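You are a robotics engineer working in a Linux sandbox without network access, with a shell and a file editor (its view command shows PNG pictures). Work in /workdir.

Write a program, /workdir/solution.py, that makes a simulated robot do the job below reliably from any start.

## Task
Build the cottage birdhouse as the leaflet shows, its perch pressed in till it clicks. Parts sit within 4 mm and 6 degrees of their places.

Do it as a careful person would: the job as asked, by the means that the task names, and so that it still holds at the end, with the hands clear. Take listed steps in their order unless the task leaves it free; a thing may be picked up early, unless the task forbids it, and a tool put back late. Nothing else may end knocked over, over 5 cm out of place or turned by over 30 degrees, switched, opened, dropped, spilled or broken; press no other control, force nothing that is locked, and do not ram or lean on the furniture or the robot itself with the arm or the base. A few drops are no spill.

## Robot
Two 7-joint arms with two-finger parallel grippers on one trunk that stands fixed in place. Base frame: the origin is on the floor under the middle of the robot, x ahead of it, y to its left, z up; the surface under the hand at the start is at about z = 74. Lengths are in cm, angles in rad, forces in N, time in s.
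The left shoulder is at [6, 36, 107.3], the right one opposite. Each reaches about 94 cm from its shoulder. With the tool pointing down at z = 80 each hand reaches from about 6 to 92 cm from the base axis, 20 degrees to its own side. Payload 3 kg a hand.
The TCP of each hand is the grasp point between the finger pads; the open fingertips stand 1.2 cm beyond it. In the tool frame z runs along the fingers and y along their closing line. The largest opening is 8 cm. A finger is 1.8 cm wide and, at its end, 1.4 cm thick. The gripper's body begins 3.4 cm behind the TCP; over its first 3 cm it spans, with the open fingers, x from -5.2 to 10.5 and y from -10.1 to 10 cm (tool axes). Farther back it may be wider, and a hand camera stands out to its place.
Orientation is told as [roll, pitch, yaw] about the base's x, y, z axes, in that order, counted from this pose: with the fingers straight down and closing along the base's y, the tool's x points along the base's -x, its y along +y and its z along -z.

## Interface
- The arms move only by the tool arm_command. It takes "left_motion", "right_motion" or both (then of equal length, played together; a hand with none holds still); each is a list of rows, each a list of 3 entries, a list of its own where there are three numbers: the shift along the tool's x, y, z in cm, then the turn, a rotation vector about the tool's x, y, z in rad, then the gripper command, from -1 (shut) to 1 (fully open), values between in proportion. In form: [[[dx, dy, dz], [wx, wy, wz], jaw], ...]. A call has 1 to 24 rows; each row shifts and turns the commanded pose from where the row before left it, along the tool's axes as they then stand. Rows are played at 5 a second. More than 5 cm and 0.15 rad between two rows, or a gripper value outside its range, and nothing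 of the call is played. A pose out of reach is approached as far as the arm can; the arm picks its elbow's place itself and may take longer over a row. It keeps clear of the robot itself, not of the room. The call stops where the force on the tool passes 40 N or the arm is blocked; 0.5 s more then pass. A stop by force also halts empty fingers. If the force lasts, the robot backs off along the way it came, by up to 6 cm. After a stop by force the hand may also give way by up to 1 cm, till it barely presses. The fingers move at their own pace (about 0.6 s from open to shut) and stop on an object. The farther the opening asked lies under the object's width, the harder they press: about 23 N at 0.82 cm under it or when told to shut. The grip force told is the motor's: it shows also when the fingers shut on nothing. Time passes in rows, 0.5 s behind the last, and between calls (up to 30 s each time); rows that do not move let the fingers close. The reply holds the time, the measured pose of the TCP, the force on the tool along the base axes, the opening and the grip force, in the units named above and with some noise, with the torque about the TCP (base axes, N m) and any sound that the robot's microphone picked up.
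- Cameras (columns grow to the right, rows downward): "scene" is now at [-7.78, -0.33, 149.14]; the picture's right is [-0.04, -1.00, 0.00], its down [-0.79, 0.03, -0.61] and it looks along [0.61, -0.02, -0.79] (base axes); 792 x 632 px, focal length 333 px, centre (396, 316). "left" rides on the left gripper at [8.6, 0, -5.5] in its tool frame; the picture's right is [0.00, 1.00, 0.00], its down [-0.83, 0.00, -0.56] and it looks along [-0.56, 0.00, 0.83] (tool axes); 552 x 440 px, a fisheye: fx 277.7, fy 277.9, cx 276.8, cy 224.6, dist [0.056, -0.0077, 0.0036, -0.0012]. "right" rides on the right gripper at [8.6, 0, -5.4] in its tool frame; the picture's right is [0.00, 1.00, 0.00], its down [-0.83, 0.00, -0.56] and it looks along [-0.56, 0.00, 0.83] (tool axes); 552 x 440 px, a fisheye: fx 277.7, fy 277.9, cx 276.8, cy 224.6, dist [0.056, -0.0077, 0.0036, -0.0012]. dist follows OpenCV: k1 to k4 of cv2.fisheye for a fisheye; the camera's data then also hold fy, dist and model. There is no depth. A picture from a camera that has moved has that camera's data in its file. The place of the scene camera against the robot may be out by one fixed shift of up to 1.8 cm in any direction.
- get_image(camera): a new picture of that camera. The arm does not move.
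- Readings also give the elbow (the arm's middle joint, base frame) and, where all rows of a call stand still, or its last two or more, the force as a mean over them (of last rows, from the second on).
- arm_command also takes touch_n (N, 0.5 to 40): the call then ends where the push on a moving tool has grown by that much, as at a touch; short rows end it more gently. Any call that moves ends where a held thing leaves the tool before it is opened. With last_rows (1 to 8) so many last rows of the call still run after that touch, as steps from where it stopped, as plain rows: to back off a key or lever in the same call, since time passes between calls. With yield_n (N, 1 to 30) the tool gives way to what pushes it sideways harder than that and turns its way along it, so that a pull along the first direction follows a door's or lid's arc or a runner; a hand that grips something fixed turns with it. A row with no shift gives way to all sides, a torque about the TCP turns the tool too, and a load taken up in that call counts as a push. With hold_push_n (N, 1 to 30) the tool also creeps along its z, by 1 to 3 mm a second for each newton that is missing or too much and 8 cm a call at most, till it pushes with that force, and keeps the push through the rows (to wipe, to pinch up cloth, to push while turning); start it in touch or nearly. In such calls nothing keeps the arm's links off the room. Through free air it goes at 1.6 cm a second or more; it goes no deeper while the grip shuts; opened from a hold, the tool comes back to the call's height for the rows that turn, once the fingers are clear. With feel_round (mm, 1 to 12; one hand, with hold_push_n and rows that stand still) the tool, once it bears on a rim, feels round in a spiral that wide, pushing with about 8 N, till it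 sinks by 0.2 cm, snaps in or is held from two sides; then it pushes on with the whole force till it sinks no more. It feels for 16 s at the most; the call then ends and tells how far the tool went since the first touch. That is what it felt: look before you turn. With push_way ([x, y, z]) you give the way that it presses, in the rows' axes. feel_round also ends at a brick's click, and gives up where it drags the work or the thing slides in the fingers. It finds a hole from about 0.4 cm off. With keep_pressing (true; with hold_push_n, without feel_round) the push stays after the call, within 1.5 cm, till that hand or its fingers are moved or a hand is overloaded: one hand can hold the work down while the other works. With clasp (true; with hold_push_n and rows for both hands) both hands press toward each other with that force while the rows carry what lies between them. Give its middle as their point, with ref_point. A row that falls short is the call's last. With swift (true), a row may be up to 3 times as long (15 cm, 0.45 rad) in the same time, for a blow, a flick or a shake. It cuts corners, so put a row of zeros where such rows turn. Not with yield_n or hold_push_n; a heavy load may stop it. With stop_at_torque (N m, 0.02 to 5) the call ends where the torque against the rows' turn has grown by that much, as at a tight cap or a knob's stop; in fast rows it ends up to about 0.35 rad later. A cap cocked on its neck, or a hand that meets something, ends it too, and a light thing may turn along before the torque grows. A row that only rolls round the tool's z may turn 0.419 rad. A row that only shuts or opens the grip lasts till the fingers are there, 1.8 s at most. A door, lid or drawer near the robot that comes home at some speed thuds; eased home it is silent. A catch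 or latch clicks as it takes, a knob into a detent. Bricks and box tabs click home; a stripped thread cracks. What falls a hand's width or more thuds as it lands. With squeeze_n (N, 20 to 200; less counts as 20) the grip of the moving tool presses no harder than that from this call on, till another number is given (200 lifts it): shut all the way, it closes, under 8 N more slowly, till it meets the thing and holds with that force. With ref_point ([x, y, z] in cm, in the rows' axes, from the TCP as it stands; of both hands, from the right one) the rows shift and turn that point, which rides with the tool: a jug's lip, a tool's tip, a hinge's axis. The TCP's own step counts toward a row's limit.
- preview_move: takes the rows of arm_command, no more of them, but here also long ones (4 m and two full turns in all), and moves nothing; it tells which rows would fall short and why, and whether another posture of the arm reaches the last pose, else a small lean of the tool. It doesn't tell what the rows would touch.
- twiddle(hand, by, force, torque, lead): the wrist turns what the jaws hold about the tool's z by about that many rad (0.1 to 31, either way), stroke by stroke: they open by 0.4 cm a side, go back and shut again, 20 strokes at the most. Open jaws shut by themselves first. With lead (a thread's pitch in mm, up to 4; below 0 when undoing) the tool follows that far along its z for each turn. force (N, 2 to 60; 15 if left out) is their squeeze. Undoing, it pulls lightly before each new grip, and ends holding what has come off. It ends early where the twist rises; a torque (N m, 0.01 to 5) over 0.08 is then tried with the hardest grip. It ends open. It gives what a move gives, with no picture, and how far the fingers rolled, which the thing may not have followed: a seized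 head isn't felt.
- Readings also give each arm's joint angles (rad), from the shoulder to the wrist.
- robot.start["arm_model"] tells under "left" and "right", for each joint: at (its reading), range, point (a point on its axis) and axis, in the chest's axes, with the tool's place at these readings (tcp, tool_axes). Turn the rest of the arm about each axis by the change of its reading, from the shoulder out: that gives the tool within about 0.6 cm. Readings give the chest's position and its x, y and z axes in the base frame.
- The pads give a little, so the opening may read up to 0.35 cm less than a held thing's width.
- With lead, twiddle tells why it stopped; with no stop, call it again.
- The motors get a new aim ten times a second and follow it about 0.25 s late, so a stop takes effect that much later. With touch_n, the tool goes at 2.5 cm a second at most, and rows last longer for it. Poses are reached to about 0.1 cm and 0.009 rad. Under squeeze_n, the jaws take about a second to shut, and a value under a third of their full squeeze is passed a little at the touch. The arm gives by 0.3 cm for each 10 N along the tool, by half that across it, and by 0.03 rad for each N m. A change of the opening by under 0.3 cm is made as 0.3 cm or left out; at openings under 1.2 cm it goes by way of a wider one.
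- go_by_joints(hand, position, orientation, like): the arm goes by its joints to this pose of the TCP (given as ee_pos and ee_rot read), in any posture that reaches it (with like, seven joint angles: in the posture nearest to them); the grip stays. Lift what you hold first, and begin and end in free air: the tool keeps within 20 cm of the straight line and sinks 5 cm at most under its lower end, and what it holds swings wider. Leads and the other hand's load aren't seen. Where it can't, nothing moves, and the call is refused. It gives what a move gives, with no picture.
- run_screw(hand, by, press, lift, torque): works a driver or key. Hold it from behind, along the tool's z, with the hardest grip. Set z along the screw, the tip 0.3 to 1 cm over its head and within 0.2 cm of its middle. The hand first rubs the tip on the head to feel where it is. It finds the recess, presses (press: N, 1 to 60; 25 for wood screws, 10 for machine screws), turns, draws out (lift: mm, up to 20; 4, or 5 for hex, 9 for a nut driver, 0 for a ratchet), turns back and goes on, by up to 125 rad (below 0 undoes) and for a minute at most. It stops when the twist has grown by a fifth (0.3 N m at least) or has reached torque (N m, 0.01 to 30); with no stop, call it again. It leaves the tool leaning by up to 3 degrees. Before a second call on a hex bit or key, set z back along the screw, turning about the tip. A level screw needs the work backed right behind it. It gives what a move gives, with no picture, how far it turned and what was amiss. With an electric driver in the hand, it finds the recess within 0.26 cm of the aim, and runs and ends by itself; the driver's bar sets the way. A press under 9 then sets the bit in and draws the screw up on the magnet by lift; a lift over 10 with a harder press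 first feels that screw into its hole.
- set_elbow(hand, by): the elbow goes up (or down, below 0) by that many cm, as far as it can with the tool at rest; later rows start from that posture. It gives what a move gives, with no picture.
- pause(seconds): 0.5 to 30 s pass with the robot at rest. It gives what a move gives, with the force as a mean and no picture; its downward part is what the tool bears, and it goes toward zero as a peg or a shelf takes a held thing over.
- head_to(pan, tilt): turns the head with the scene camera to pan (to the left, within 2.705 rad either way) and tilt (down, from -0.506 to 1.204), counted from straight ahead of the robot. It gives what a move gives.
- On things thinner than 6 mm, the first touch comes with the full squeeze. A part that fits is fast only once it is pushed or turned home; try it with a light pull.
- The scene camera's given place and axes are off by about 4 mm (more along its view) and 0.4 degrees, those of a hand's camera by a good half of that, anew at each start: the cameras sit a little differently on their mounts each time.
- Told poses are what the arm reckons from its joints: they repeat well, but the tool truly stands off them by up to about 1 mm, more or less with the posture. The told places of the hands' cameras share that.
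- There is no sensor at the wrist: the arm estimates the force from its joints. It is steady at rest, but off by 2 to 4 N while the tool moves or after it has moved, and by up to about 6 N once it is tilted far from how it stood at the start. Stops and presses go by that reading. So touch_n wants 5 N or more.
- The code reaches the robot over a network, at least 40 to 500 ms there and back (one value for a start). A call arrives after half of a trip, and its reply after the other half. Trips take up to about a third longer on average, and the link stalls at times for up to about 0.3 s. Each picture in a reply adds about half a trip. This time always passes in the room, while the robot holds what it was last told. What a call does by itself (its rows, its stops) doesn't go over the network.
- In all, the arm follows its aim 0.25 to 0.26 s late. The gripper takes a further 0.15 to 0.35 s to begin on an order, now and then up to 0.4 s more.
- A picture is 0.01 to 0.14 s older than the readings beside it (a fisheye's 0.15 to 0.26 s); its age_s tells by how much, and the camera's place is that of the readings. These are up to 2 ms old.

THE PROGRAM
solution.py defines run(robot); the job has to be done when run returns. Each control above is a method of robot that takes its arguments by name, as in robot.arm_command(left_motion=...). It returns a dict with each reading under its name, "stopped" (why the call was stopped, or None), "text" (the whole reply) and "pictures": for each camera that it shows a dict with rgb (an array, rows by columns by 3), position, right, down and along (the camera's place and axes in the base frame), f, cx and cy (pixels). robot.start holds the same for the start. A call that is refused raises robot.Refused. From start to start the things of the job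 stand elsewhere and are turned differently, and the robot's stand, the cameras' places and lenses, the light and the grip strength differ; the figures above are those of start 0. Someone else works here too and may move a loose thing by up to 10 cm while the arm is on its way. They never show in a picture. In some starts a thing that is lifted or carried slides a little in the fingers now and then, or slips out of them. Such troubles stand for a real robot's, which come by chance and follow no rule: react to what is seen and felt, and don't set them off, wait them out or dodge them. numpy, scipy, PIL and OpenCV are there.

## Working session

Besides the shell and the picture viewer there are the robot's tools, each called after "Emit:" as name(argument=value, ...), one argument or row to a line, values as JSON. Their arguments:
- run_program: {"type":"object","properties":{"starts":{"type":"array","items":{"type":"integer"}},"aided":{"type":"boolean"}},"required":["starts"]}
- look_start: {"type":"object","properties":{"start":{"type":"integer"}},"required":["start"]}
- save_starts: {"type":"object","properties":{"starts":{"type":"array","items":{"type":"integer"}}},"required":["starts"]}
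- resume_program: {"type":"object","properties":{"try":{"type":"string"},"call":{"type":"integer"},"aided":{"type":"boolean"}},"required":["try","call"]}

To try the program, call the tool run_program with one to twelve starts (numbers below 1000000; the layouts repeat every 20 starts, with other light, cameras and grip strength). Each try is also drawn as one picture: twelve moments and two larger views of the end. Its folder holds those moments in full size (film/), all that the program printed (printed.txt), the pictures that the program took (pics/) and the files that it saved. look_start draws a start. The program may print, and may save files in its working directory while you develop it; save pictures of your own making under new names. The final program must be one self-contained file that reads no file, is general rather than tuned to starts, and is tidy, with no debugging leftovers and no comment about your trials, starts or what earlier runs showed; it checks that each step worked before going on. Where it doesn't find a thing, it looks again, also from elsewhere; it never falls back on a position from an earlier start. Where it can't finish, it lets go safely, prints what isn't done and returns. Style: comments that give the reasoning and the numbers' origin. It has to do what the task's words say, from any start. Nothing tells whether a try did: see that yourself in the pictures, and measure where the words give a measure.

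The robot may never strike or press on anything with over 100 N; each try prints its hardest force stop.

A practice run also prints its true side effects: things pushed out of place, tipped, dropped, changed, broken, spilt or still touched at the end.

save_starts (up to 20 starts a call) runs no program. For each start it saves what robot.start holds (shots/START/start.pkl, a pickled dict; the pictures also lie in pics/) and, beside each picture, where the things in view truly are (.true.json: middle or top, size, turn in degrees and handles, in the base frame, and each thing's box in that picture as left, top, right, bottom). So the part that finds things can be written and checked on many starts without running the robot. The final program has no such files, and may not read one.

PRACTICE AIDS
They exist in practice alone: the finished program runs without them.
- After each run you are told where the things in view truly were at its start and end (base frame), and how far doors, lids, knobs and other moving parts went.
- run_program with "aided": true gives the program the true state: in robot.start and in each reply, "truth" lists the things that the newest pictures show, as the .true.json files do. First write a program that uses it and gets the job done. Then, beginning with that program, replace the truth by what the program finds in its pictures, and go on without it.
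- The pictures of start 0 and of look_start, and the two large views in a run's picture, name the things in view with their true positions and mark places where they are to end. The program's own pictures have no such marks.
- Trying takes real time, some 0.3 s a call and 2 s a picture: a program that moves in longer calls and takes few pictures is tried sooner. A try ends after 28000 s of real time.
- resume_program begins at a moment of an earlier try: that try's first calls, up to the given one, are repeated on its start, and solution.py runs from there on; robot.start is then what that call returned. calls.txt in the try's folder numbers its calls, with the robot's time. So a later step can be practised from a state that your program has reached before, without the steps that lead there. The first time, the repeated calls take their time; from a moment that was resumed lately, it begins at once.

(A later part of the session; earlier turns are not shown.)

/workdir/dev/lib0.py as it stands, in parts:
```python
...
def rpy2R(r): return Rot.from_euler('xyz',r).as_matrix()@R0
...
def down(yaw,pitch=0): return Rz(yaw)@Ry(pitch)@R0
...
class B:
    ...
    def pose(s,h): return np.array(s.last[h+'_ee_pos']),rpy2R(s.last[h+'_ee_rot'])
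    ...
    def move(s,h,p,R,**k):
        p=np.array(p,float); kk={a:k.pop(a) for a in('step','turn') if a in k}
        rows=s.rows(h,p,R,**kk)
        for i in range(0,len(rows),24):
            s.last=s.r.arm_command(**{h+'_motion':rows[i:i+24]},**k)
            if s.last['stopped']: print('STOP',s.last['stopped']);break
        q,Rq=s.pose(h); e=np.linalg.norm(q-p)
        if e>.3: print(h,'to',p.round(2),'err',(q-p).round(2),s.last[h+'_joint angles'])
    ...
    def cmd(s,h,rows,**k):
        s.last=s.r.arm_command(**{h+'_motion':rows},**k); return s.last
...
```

```bash
cd /workdir; cat runs/007*/printed.txt
```

```text
arrive      5.1 e -0.04 -0.01  0.00  w  0.001 -0.002 -0.002 tip -0.01 -0.00 [0.216, 0.152, 0.351, 2.025, -0.014, 0.969, 0.918] [1.2, 0.2, 0.3]
wait        6.2 e -0.04 -0.01 -0.02  w -0.000 -0.002 -0.004 tip -0.01 -0.01 [0.215, 0.15, 0.351, 2.028, -0.012, 0.965, 0.913] [0.2, 0.4, 0.1]
wait        7.3 e -0.04  0.00 -0.02  w -0.000 -0.002 -0.004 tip -0.01 -0.00 [0.215, 0.15, 0.351, 2.028, -0.012, 0.965, 0.913] [0.2, 0.4, 0.2]
dn.1        8.1 e -0.06 -0.01  0.00  w -0.000 -0.002 -0.004 tip -0.03 -0.01 [0.215, 0.152, 0.351, 2.03, -0.012, 0.963, 0.913] [0.0, 0.2, -0.6]
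dn.1        9.0 e -0.05  0.02 -0.01  w -0.000 -0.002 -0.004 tip -0.02  0.02 [0.215, 0.152, 0.351, 2.03, -0.014, 0.96, 0.915] [0.2, 0.0, -1.5]
dn.1        9.8 e -0.04  0.01 -0.03  w -0.000 -0.002 -0.004 tip -0.01  0.01 [0.215, 0.154, 0.351, 2.032, -0.014, 0.958, 0.915] [0.3, 0.4, -0.8]
dn.1       10.7 e -0.08  0.00 -0.02  w -0.000 -0.002 -0.004 tip -0.05 -0.00 [0.215, 0.155, 0.351, 2.033, -0.014, 0.955, 0.915] [-0.1, 0.4, 0.0]
dn.1       11.5 e -0.07 -0.01 -0.04  w -0.000 -0.002 -0.004 tip -0.04 -0.01 [0.215, 0.157, 0.351, 2.035, -0.016, 0.953, 0.915] [0.0, 0.7, 0.7]
dn.1       12.4 e -0.04  0.01 -0.03  w -0.000 -0.002 -0.004 tip -0.01  0.01 [0.216, 0.157, 0.351, 2.035, -0.016, 0.951, 0.915] [0.9, 0.7, -0.1]
dn.1       13.2 e -0.05  0.00 -0.03  w -0.000 -0.002 -0.004 tip -0.02 -0.00 [0.216, 0.159, 0.351, 2.037, -0.016, 0.948, 0.915] [0.9, 0.3, -0.1]
dn.1       14.1 e -0.06  0.00  0.07  w -0.000 -0.002 -0.004 tip -0.03 -0.00 [0.216, 0.159, 0.351, 2.037, -0.016, 0.948, 0.915] [0.9, 0.3, -0.1]
dn.1       14.9 e -0.05 -0.01  0.04  w -0.000 -0.002 -0.004 tip -0.02 -0.01 [0.216, 0.161, 0.351, 2.039, -0.017, 0.944, 0.916] [0.7, 0.8, 0.3]
dn.1       15.8 e -0.05  0.00  0.01  w -0.000 -0.002 -0.004 tip -0.02 -0.00 [0.216, 0.162, 0.351, 2.039, -0.017, 0.942, 0.916] [0.5, 0.8, 0.9]
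dn.5       17.0 e -0.04 -0.05  0.02  w -0.000 -0.002 -0.004 tip -0.01 -0.05 [0.218, 0.169, 0.349, 2.044, -0.021, 0.932, 0.918] [1.8, 0.9, 0.4]
dn.5       18.3 e -0.05 -0.05  0.03  w -0.000 -0.002 -0.004 tip -0.02 -0.05 [0.218, 0.176, 0.349, 2.049, -0.023, 0.92, 0.92] [0.2, 0.0, 0.9]
dn.5       19.6 e -0.04 -0.14 -0.02  w -0.000 -0.002 -0.004 tip -0.01 -0.14 [0.22, 0.185, 0.347, 2.054, -0.026, 0.908, 0.923] [1.8, -0.1, -0.6]
dn.5       20.8 e -0.11 -0.12 -0.02  w -0.000 -0.002 -0.004 tip -0.08 -0.12 [0.222, 0.19, 0.347, 2.059, -0.03, 0.895, 0.925] [0.1, 0.0, 0.1]
dn.5       22.0 e -0.07 -0.12 -0.03  w -0.000 -0.002 -0.004 tip -0.04 -0.12 [0.223, 0.199, 0.346, 2.065, -0.033, 0.883, 0.927] [0.3, 0.3, 0.6]
dn.5w      23.9 e -0.09 -0.11 -0.04  w -0.000 -0.002 -0.004 tip -0.06 -0.11 [0.223, 0.206, 0.346, 2.068, -0.037, 0.873, 0.929] [0.4, 0.3, 1.3]
dn.5w      25.8 e -0.08 -0.15 -0.05  w -0.000 -0.002 -0.004 tip -0.05 -0.15 [0.225, 0.213, 0.344, 2.072, -0.04, 0.86, 0.932] [0.5, 0.7, 1.1]
dn.5w      27.6 e -0.09 -0.19 -0.08  w -0.000 -0.002 -0.004 tip -0.06 -0.19 [0.227, 0.222, 0.342, 2.075, -0.044, 0.85, 0.934] [0.5, 0.7, 0.1]
touch      28.9 e -0.12 -0.19 -0.09  w -0.000 -0.002 -0.004 tip -0.09 -0.19 [0.229, 0.229, 0.342, 2.08, -0.047, 0.838, 0.937] [1.6, 0.2, -0.7]
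touch      30.1 e -0.11 -0.20 -0.07  w -0.000 -0.002 -0.004 tip -0.08 -0.20 [0.229, 0.237, 0.34, 2.084, -0.051, 0.827, 0.939] [0.9, -0.3, 0.1]
touch      31.4 e -0.11 -0.27 -0.09  w -0.000 -0.002 -0.004 tip -0.08 -0.27 [0.232, 0.248, 0.339, 2.086, -0.056, 0.815, 0.942] [0.6, 0.3, 1.9]
touch      32.6 e -0.12 -0.24 -0.10  w -0.000 -0.002 -0.004 tip -0.09 -0.24 [0.232, 0.255, 0.337, 2.091, -0.059, 0.805, 0.944] [1.4, 0.2, 0.7]
x.03       33.5 e -0.14 -0.24 -0.08  w -0.000 -0.002 -0.004 tip -0.11 -0.24 [0.232, 0.255, 0.337, 2.091, -0.059, 0.805, 0.944] [1.5, 0.3, 0.7]
x.03       34.3 e -0.17 -0.24 -0.09  w -0.000 -0.002 -0.004 tip -0.14 -0.24 [0.232, 0.255, 0.337, 2.091, -0.059, 0.803, 0.944] [1.5, 0.3, 0.7]
x.03       35.2 e -0.11 -0.25 -0.10  w -0.000 -0.002 -0.004 tip -0.08 -0.25 [0.232, 0.257, 0.337, 2.087, -0.059, 0.805, 0.944] [0.6, 0.6, 0.6]
x.03       36.0 e -0.15 -0.25 -0.11  w -0.000 -0.002 -0.004 tip -0.12 -0.25 [0.232, 0.257, 0.337, 2.087, -0.059, 0.805, 0.944] [0.7, 0.6, 0.4]
x.03       36.9 e -0.18 -0.25 -0.11  w -0.000 -0.002 -0.004 tip -0.15 -0.25 [0.232, 0.257, 0.337, 2.087, -0.059, 0.805, 0.944] [0.8, 0.7, 0.5]
x.03       37.7 e -0.07 -0.25 -0.10  w -0.000 -0.002 -0.004 tip -0.04 -0.25 [0.232, 0.26, 0.335, 2.084, -0.061, 0.806, 0.942] [0.5, 1.0, 0.8]
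x.03       38.6 e -0.11 -0.25 -0.11  w -0.000 -0.002 -0.004 tip -0.08 -0.25 [0.232, 0.26, 0.335, 2.084, -0.061, 0.806, 0.942] [0.5, 1.0, 0.8]
x.03       39.5 e -0.14 -0.25 -0.11  w -0.000 -0.002 -0.004 tip -0.11 -0.25 [0.232, 0.26, 0.335, 2.084, -0.061, 0.806, 0.942] [0.5, 1.0, 0.7]
-x.03      40.3 e -0.11 -0.25 -0.11  w -0.000 -0.002 -0.004 tip -0.08 -0.25 [0.232, 0.26, 0.335, 2.084, -0.061, 0.806, 0.942] [0.5, 1.0, 0.8]
-x.03      41.2 e -0.08 -0.25 -0.11  w -0.000 -0.002 -0.004 tip -0.05 -0.25 [0.232, 0.26, 0.335, 2.084, -0.061, 0.806, 0.942] [0.5, 1.0, 0.8]
-x.03      42.0 e -0.16 -0.25 -0.12  w -0.000 -0.002 -0.004 tip -0.13 -0.25 [0.232, 0.257, 0.337, 2.087, -0.059, 0.805, 0.944] [0.7, -0.2, 0.5]
-x.03      42.9 e -0.13 -0.25 -0.11  w -0.000 -0.002 -0.004 tip -0.10 -0.25 [0.232, 0.257, 0.337, 2.087, -0.059, 0.805, 0.944] [0.7, -0.1, 0.6]
-x.03      43.7 e -0.10 -0.25 -0.11  w -0.000 -0.002 -0.004 tip -0.07 -0.25 [0.232, 0.257, 0.337, 2.087, -0.059, 0.805, 0.944] [0.7, -0.2, 0.7]
-x.03      44.6 e -0.18 -0.25 -0.12  w -0.000 -0.002 -0.004 tip -0.15 -0.25 [0.232, 0.255, 0.337, 2.091, -0.059, 0.803, 0.944] [0.3, 0.9, -1.0]
-x.03      45.4 e -0.14 -0.25 -0.11  w -0.000 -0.002 -0.004 tip -0.11 -0.25 [0.232, 0.255, 0.337, 2.091, -0.059, 0.803, 0.944] [0.4, 0.9, -1.1]
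-x.03      46.3 e -0.11 -0.25 -0.11  w -0.000 -0.002 -0.004 tip -0.08 -0.25 [0.232, 0.255, 0.337, 2.091, -0.059, 0.803, 0.944] [0.3, 0.9, -1.1]
rx         47.2 e -0.11 -0.25 -0.11  w  0.002 -0.002 -0.004 tip -0.09 -0.23 [0.232, 0.255, 0.337, 2.091, -0.059, 0.803, 0.944] [0.3, 0.9, -1.0]
rx         48.0 e -0.11 -0.25 -0.11  w  0.004 -0.001 -0.004 tip -0.10 -0.20 [0.232, 0.255, 0.337, 2.091, -0.059, 0.803, 0.944] [0.2, 0.9, -1.0]
rx         48.9 e -0.11 -0.25 -0.11  w  0.005 -0.000 -0.004 tip -0.11 -0.17 [0.232, 0.255, 0.337, 2.091, -0.059, 0.803, 0.944] [0.2, 0.9, -1.0]
rx         49.7 e -0.13 -0.28 -0.11  w  0.001  0.000  0.001 tip -0.14 -0.27 [0.23, 0.253, 0.339, 2.093, -0.052, 0.799, 0.944] [-0.2, 1.2, 0.0]
rx         50.6 e -0.13 -0.28 -0.12  w  0.003  0.001  0.001 tip -0.14 -0.24 [0.232, 0.255, 0.339, 2.093, -0.052, 0.799, 0.944] [-0.2, 1.2, 0.0]
rx         51.4 e -0.13 -0.28 -0.11  w  0.005  0.002  0.001 tip -0.15 -0.21 [0.232, 0.253, 0.339, 2.093, -0.052, 0.799, 0.944] [-0.2, 1.3, 0.0]
jump       52.5 e -0.14 -0.27 -0.09  w  0.005  0.002  0.001 tip -0.16 -0.20 [0.232, 0.248, 0.339, 2.082, -0.049, 0.815, 0.942] [0.8, 0.1, -0.5]
dither     56.1 e -0.14 -0.25 -0.10  w -0.002 -0.003 -0.002 tip -0.10 -0.28 [0.229, 0.244, 0.34, 2.089, -0.042, 0.803, 0.934] [2.0, 0.9, 0.6]
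jump       57.2 e -0.16 -0.31 -0.08  w -0.002 -0.003 -0.002 tip -0.12 -0.34 [0.236, 0.25, 0.342, 2.072, -0.044, 0.815, 0.944] [1.7, 0.4, -0.4]
dither     60.8 e -0.15 -0.30 -0.09  w -0.002 -0.002 -0.001 tip -0.13 -0.32 [0.237, 0.25, 0.34, 2.07, -0.044, 0.819, 0.944] [1.1, 0.7, 0.2]
jump       61.9 e -0.12 -0.28  0.00  w -0.002 -0.002 -0.001 tip -0.10 -0.30 [0.225, 0.278, 0.328, 2.049, -0.051, 0.815, 0.923] [0.5, 0.5, 0.6]
dither     65.5 e -0.09 -0.35  0.00  w -0.001  0.003  0.001 tip -0.13 -0.36 [0.227, 0.279, 0.326, 2.044, -0.051, 0.82, 0.923] [0.3, 0.0, 0.7]
jump       66.6 e -0.08 -0.33 -0.05  w -0.001  0.003  0.001 tip -0.12 -0.34 [0.237, 0.26, 0.335, 2.073, -0.045, 0.81, 0.941] [1.2, 0.5, 0.3]
dither     70.3 e -0.11 -0.31 -0.06  w -0.002 -0.003  0.001 tip -0.07 -0.34 [0.239, 0.257, 0.333, 2.079, -0.047, 0.801, 0.944] [1.0, 0.1, -0.4]
jump       71.3 e -0.09 -0.36  0.02  w -0.001 -0.005  0.001 tip -0.03 -0.38 [0.251, 0.227, 0.344, 2.157, -0.04, 0.75, 0.963] [1.7, 0.8, -0.3]
dither     75.0 e -0.12 -0.37 -0.02  w -0.002 -0.003  0.001 tip -0.08 -0.40 [0.251, 0.229, 0.342, 2.155, -0.038, 0.75, 0.963] [0.3, -0.2, 0.8]
pic        75.8 e -0.11 -0.38 -0.00  w -0.002 -0.003  0.001 tip -0.07 -0.41 [0.253, 0.234, 0.342, 2.157, -0.042, 0.745, 0.965] [0.7, 0.4, 0.4]
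[-5.62880382e-01  6.77237095e-04  8.26471244e-01] [ 1.06206994e-03  1.00002417e+00 -1.38728513e-04] [ 8.55770257e+00  2.44585586e-03 -5.45818841e+00]
pic        76.9 e -0.11 -0.37  0.06  w -0.002 -0.003  0.001 tip -0.07 -0.40 [0.253, 0.237, 0.34, 2.159, -0.044, 0.738, 0.967] [0.9, 0.6, 0.1]
[-5.62940134e-01  5.49124220e-04  8.26475337e-01] [1.05647067e-03 1.00003316e+00 6.09907060e-05] [ 8.58276607e+00 -8.56555248e-03 -5.43696177e+00]
pic        78.0 e -0.12 -0.36  0.04  w -0.002 -0.003  0.001 tip -0.08 -0.39 [0.255, 0.244, 0.34, 2.161, -0.045, 0.731, 0.967] [-0.1, 1.0, 0.0]
[-5.62914565e-01  7.71070413e-04  8.26466060e-01] [ 1.15600462e-03  1.00005845e+00 -1.37638610e-04] [ 8.55458566 -0.01884942 -5.43728874]
```

```bash
cd /workdir; cat dev/lib0.py > solution.py; cat >> solution.py <<'E'
def run(robot):
    b=B(robot); r=np.radians; h='left'
    b.move('right',[45,-45,112],down(0))
    Rc=rpy2R(robot.start['left_ee_rot']); pc=np.array(robot.start['left_ee_pos']); st={'p':pc,'R':Rc}
    def raw(rows,tag,**k):
        for a,w in rows:
            st['p']=st['p']+st['R']@np.array(a,float); st['R']=st['R']@Rot.from_rotvec(w).as_matrix()
        b.cmd(h,[[list(map(float,a)),list(map(float,c)),1] for a,c in rows],**k)
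        q,Rq=b.pose(h); e=st['R'].T@(q-st['p']); w=Rot.from_matrix(st['R'].T@Rq).as_rotvec()
        print('%-8s e %5.2f %5.2f %5.2f  w %6.3f %6.3f %6.3f'%(tag,*e,*w))
    Z=[0,0,0]
    raw([([0,-3,0],Z)]*8,'arrive')
    for i in range(3): raw([([0,0,.5],Z),([0,0,-.5],Z)]*2,'updown')
    for i in range(3): raw([([.004,0,.5],Z),([.004,0,-.5],Z)]*12,'x.004')
    for i in range(3): raw([([0,0,.5],[.0004,0,0]),([0,0,-.5],[.0004,0,0])]*11+[(Z,[0,.04,0]),(Z,[0,-.04,0])],'rx.0004')
    for i in range(8): raw([([0,0,.5],Z)],'dn.5')
    for i in range(4): raw([([0,0,-1],Z)],'up1')
    for i in range(8): raw([([0,0,.17],Z)]*3,'dn.17')
    for i in range(4): raw([([0,0,-1],Z)],'up1')
    for i in range(4): raw([([0,0,1],Z)],'touch',touch_n=6)
    for i in range(6): raw([([0,0,-.5],Z),([.03,0,0],Z),([0,0,.5],Z)],'poke')
    for i in range(3): raw([([2,1,-1],[.1,0,.1])]*3,'big')
    for i in range(3): raw([([-2,-1,1],[-.1,0,-.1])]*3+[(Z,Z)]*2,'bigw')
E
```

```text
(no output)
```

Emit:
run_program(
  starts=[6],
  aided=true,
)

```text
start 6: the program ran to its end; ended at 86 s after 51 calls; force stops 0; side effects: none; picture: runs/008_start6/film.png
truly, at the start (base frame, cm): birdhouse base middle [57.9, 8.6, 75.1], turned -93.0 degrees; nest plug middle [53.3, -47.2, 75.5], turned -28.0 degrees; seed cake middle [43.9, -45.5, 75.5], turned -138.0 degrees; corner post middle [50.7, 44.5, 80.8], turned -83.0 degrees; corner post middle [56.4, 45.3, 80.8], turned -83.0 degrees; corner post middle [62.2, 46.0, 80.8], turned -83.0 degrees; corner post middle [67.9, 46.7, 80.8], turned -83.0 degrees; window wall middle [56.8, 31.2, 80.3], turned -89.0 degrees; window wall middle [62.8, 31.4, 80.3], turned -89.0 degrees; entrance wall middle [68.4, 31.5, 82.9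], turned -89.0 degrees; gable wall middle [74.6, 31.6, 82.9], turned -89.0 degrees; picket fence middle [44.0, -19.2, 77.4], turned -91.0 degrees; picket fence middle [49.2, -19.2, 77.4], turned -91.0 degrees; birdhouse roof middle [72.2, -17.8, 79.0], turned -109.0 degrees; carved finch middle [53.6, -28.5, 74.9], turned 58.0 degrees; perch middle [53.2, -5.2, 74.6], turned -65.0 degrees
truly, at the end (base frame, cm): birdhouse base middle [57.9, 8.6, 75.1], turned -93.0 degrees; nest plug middle [53.3, -47.2, 75.5], turned -28.0 degrees; seed cake middle [43.9, -45.5, 75.5], turned -138.0 degrees; corner post middle [50.7, 44.5, 80.8], turned -83.0 degrees; corner post middle [56.4, 45.3, 80.8], turned -83.0 degrees; corner post middle [62.2, 46.0, 80.8], turned -83.0 degrees; corner post middle [67.9, 46.7, 80.8], turned -83.0 degrees; window wall middle [56.8, 31.2, 80.3], turned -89.0 degrees; window wall middle [62.8, 31.4, 80.3], turned -89.0 degrees; entrance wall middle [68.4, 31.5, 82.9], turned -89.0 degrees; gable wall middle [74.6, 31.6, 82.9], turned -89.0 degrees; picket fence middle [44.0, -19.2, 77.4], turned -91.0 degrees; picket fence middle [49.2, -19.2, 77.4], turned -91.0 degrees; birdhouse roof middle [72.2, -17.8, 79.0], turned -109.0 degrees; carved finch middle [53.6, -28.5, 74.9], turned 58.0 degrees; perch middle [53.2, -5.2, 74.6], turned -65.0 degrees
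0  0.000
updown   e  0.00 -0.02 -0.01  w  0.000  0.000  0.000
x.004    e -0.11  0.03 -0.02  w  0.000  0.000  0.000
x.004    e -0.21  0.03 -0.00  w  0.000  0.000  0.000
x.004    e -0.33  0.03  0.03  w  0.000  0.000  0.000
rx.0004  e -0.29 -0.01 -0.01  w  0.000  0.002 -0.000
rx.0004  e -0.22  0.03 -0.02  w  0.000  0.000 -0.000
rx.0004  e -0.31 -0.01 -0.01  w -0.002  0.002  0.002
dn.5     e -0.28 -0.01  0.01  w -0.002  0.002 -0.000
dn.5     e -0.24 -0.01 -0.03  w -0.002  0.002  0.002
dn.5     e -0.26  0.01 -0.02  w -0.000  0.000 -0.000
dn.5     e -0.26  0.01  0.01  w -0.002  0.002 -0.000
dn.5     e -0.26  0.04  0.01  w -0.002  0.002 -0.000
dn.5     e -0.26  0.04  0.01  w -0.002  0.002 -0.000
dn.5     e -0.26  0.03  0.02  w -0.002  0.002  0.002
dn.5     e -0.29  0.03 -0.02  w -0.000  0.000 -0.000
up1      e -0.25  0.05 -0.04  w -0.002  0.000  0.002
up1      e -0.26 -0.00 -0.01  w -0.002  0.000  0.002
up1      e -0.24 -0.04  0.03  w -0.002  0.002 -0.000
up1      e -0.27 -0.06 -0.04  w  0.001  0.001 -0.000
dn.17    e -0.30 -0.05  0.02  w -0.001  0.002 -0.000
dn.17    e -0.23 -0.02  0.00  w -0.001  0.002  0.002
dn.17    e -0.26 -0.04 -0.03  w -0.001  0.000 -0.000
dn.17    e -0.27  0.01 -0.04  w -0.001  0.002 -0.000
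dn.17    e -0.27  0.03  0.00  w -0.001  0.002 -0.000
dn.17    e -0.25  0.02  0.02  w -0.001  0.002 -0.000
dn.17    e -0.27  0.05 -0.00  w -0.001  0.002 -0.000
dn.17    e -0.30  0.03 -0.03  w -0.000  0.000 -0.000
up1      e -0.25  0.05  0.02  w -0.002  0.001  0.002
up1      e -0.27  0.02  0.03  w -0.002 -0.001  0.000
up1      e -0.24 -0.03  0.00  w -0.002  0.001  0.002
up1      e -0.27 -0.02  0.02  w -0.000  0.002 -0.000
touch    e -0.24  0.02  0.02  w -0.002  0.001  0.002
touch    e -0.27  0.04 -0.01  w -0.002  0.001 -0.000
touch    e -0.25 -0.02  0.03  w -0.002  0.001  0.002
touch    e -0.27  0.05 -0.05  w -0.000  0.000 -0.000
poke     e -0.30 -0.02  0.00  w -0.000  0.000 -0.000
poke     e -0.26  0.01 -0.05  w -0.000  0.000 -0.000
poke     e -0.27  0.02 -0.05  w -0.000  0.000 -0.000
poke     e -0.28  0.03 -0.06  w -0.000  0.000 -0.000
poke     e -0.32  0.05  0.00  w -0.000  0.000 -0.000
poke     e -0.30 -0.01 -0.08  w -0.002  0.000  0.002
big      e -0.23  0.00 -0.04  w -0.003 -0.004  0.002
big      e -0.18  0.05 -0.06  w -0.001 -0.006 -0.001
big      e -0.20  0.12 -0.22  w -0.005 -0.006  0.005
bigw     e -0.22  0.10 -0.07  w -0.006  0.000  0.001
bigw     e -0.23 -0.00 -0.03  w -0.003 -0.005  0.004
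bigw     e -0.28 -0.04 -0.00  w -0.003 -0.005 -0.002
```

```bash
cd /workdir; head -22 runs/008*/printed.txt
```

```text
arrive   e -0.00 -0.00  0.01  w -0.001  0.000  0.000
updown   e -0.00 -0.04  0.06  w  0.000  0.000  0.000
updown   e -0.00 -0.03  0.05  w  0.000  0.000  0.000
updown   e  0.00 -0.02 -0.01  w  0.000  0.000  0.000
x.004    e -0.11  0.03 -0.02  w  0.000  0.000  0.000
x.004    e -0.21  0.03 -0.00  w  0.000  0.000  0.000
x.004    e -0.33  0.03  0.03  w  0.000  0.000  0.000
rx.0004  e -0.29 -0.01 -0.01  w  0.000  0.002 -0.000
rx.0004  e -0.22  0.03 -0.02  w  0.000  0.000 -0.000
rx.0004  e -0.31 -0.01 -0.01  w -0.002  0.002  0.002
dn.5     e -0.28 -0.01  0.01  w -0.002  0.002 -0.000
dn.5     e -0.24 -0.01 -0.03  w -0.002  0.002  0.002
dn.5     e -0.26  0.01 -0.02  w -0.000  0.000 -0.000
dn.5     e -0.26  0.01  0.01  w -0.002  0.002 -0.000
dn.5     e -0.26  0.04  0.01  w -0.002  0.002 -0.000
dn.5     e -0.26  0.04  0.01  w -0.002  0.002 -0.000
dn.5     e -0.26  0.03  0.02  w -0.002  0.002  0.002
dn.5     e -0.29  0.03 -0.02  w -0.000  0.000 -0.000
up1      e -0.25  0.05 -0.04  w -0.002  0.000  0.002
up1      e -0.26 -0.00 -0.01  w -0.002  0.000  0.002
up1      e -0.24 -0.04  0.03  w -0.002  0.002 -0.000
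up1      e -0.27 -0.06 -0.04  w  0.001  0.001 -0.000
```

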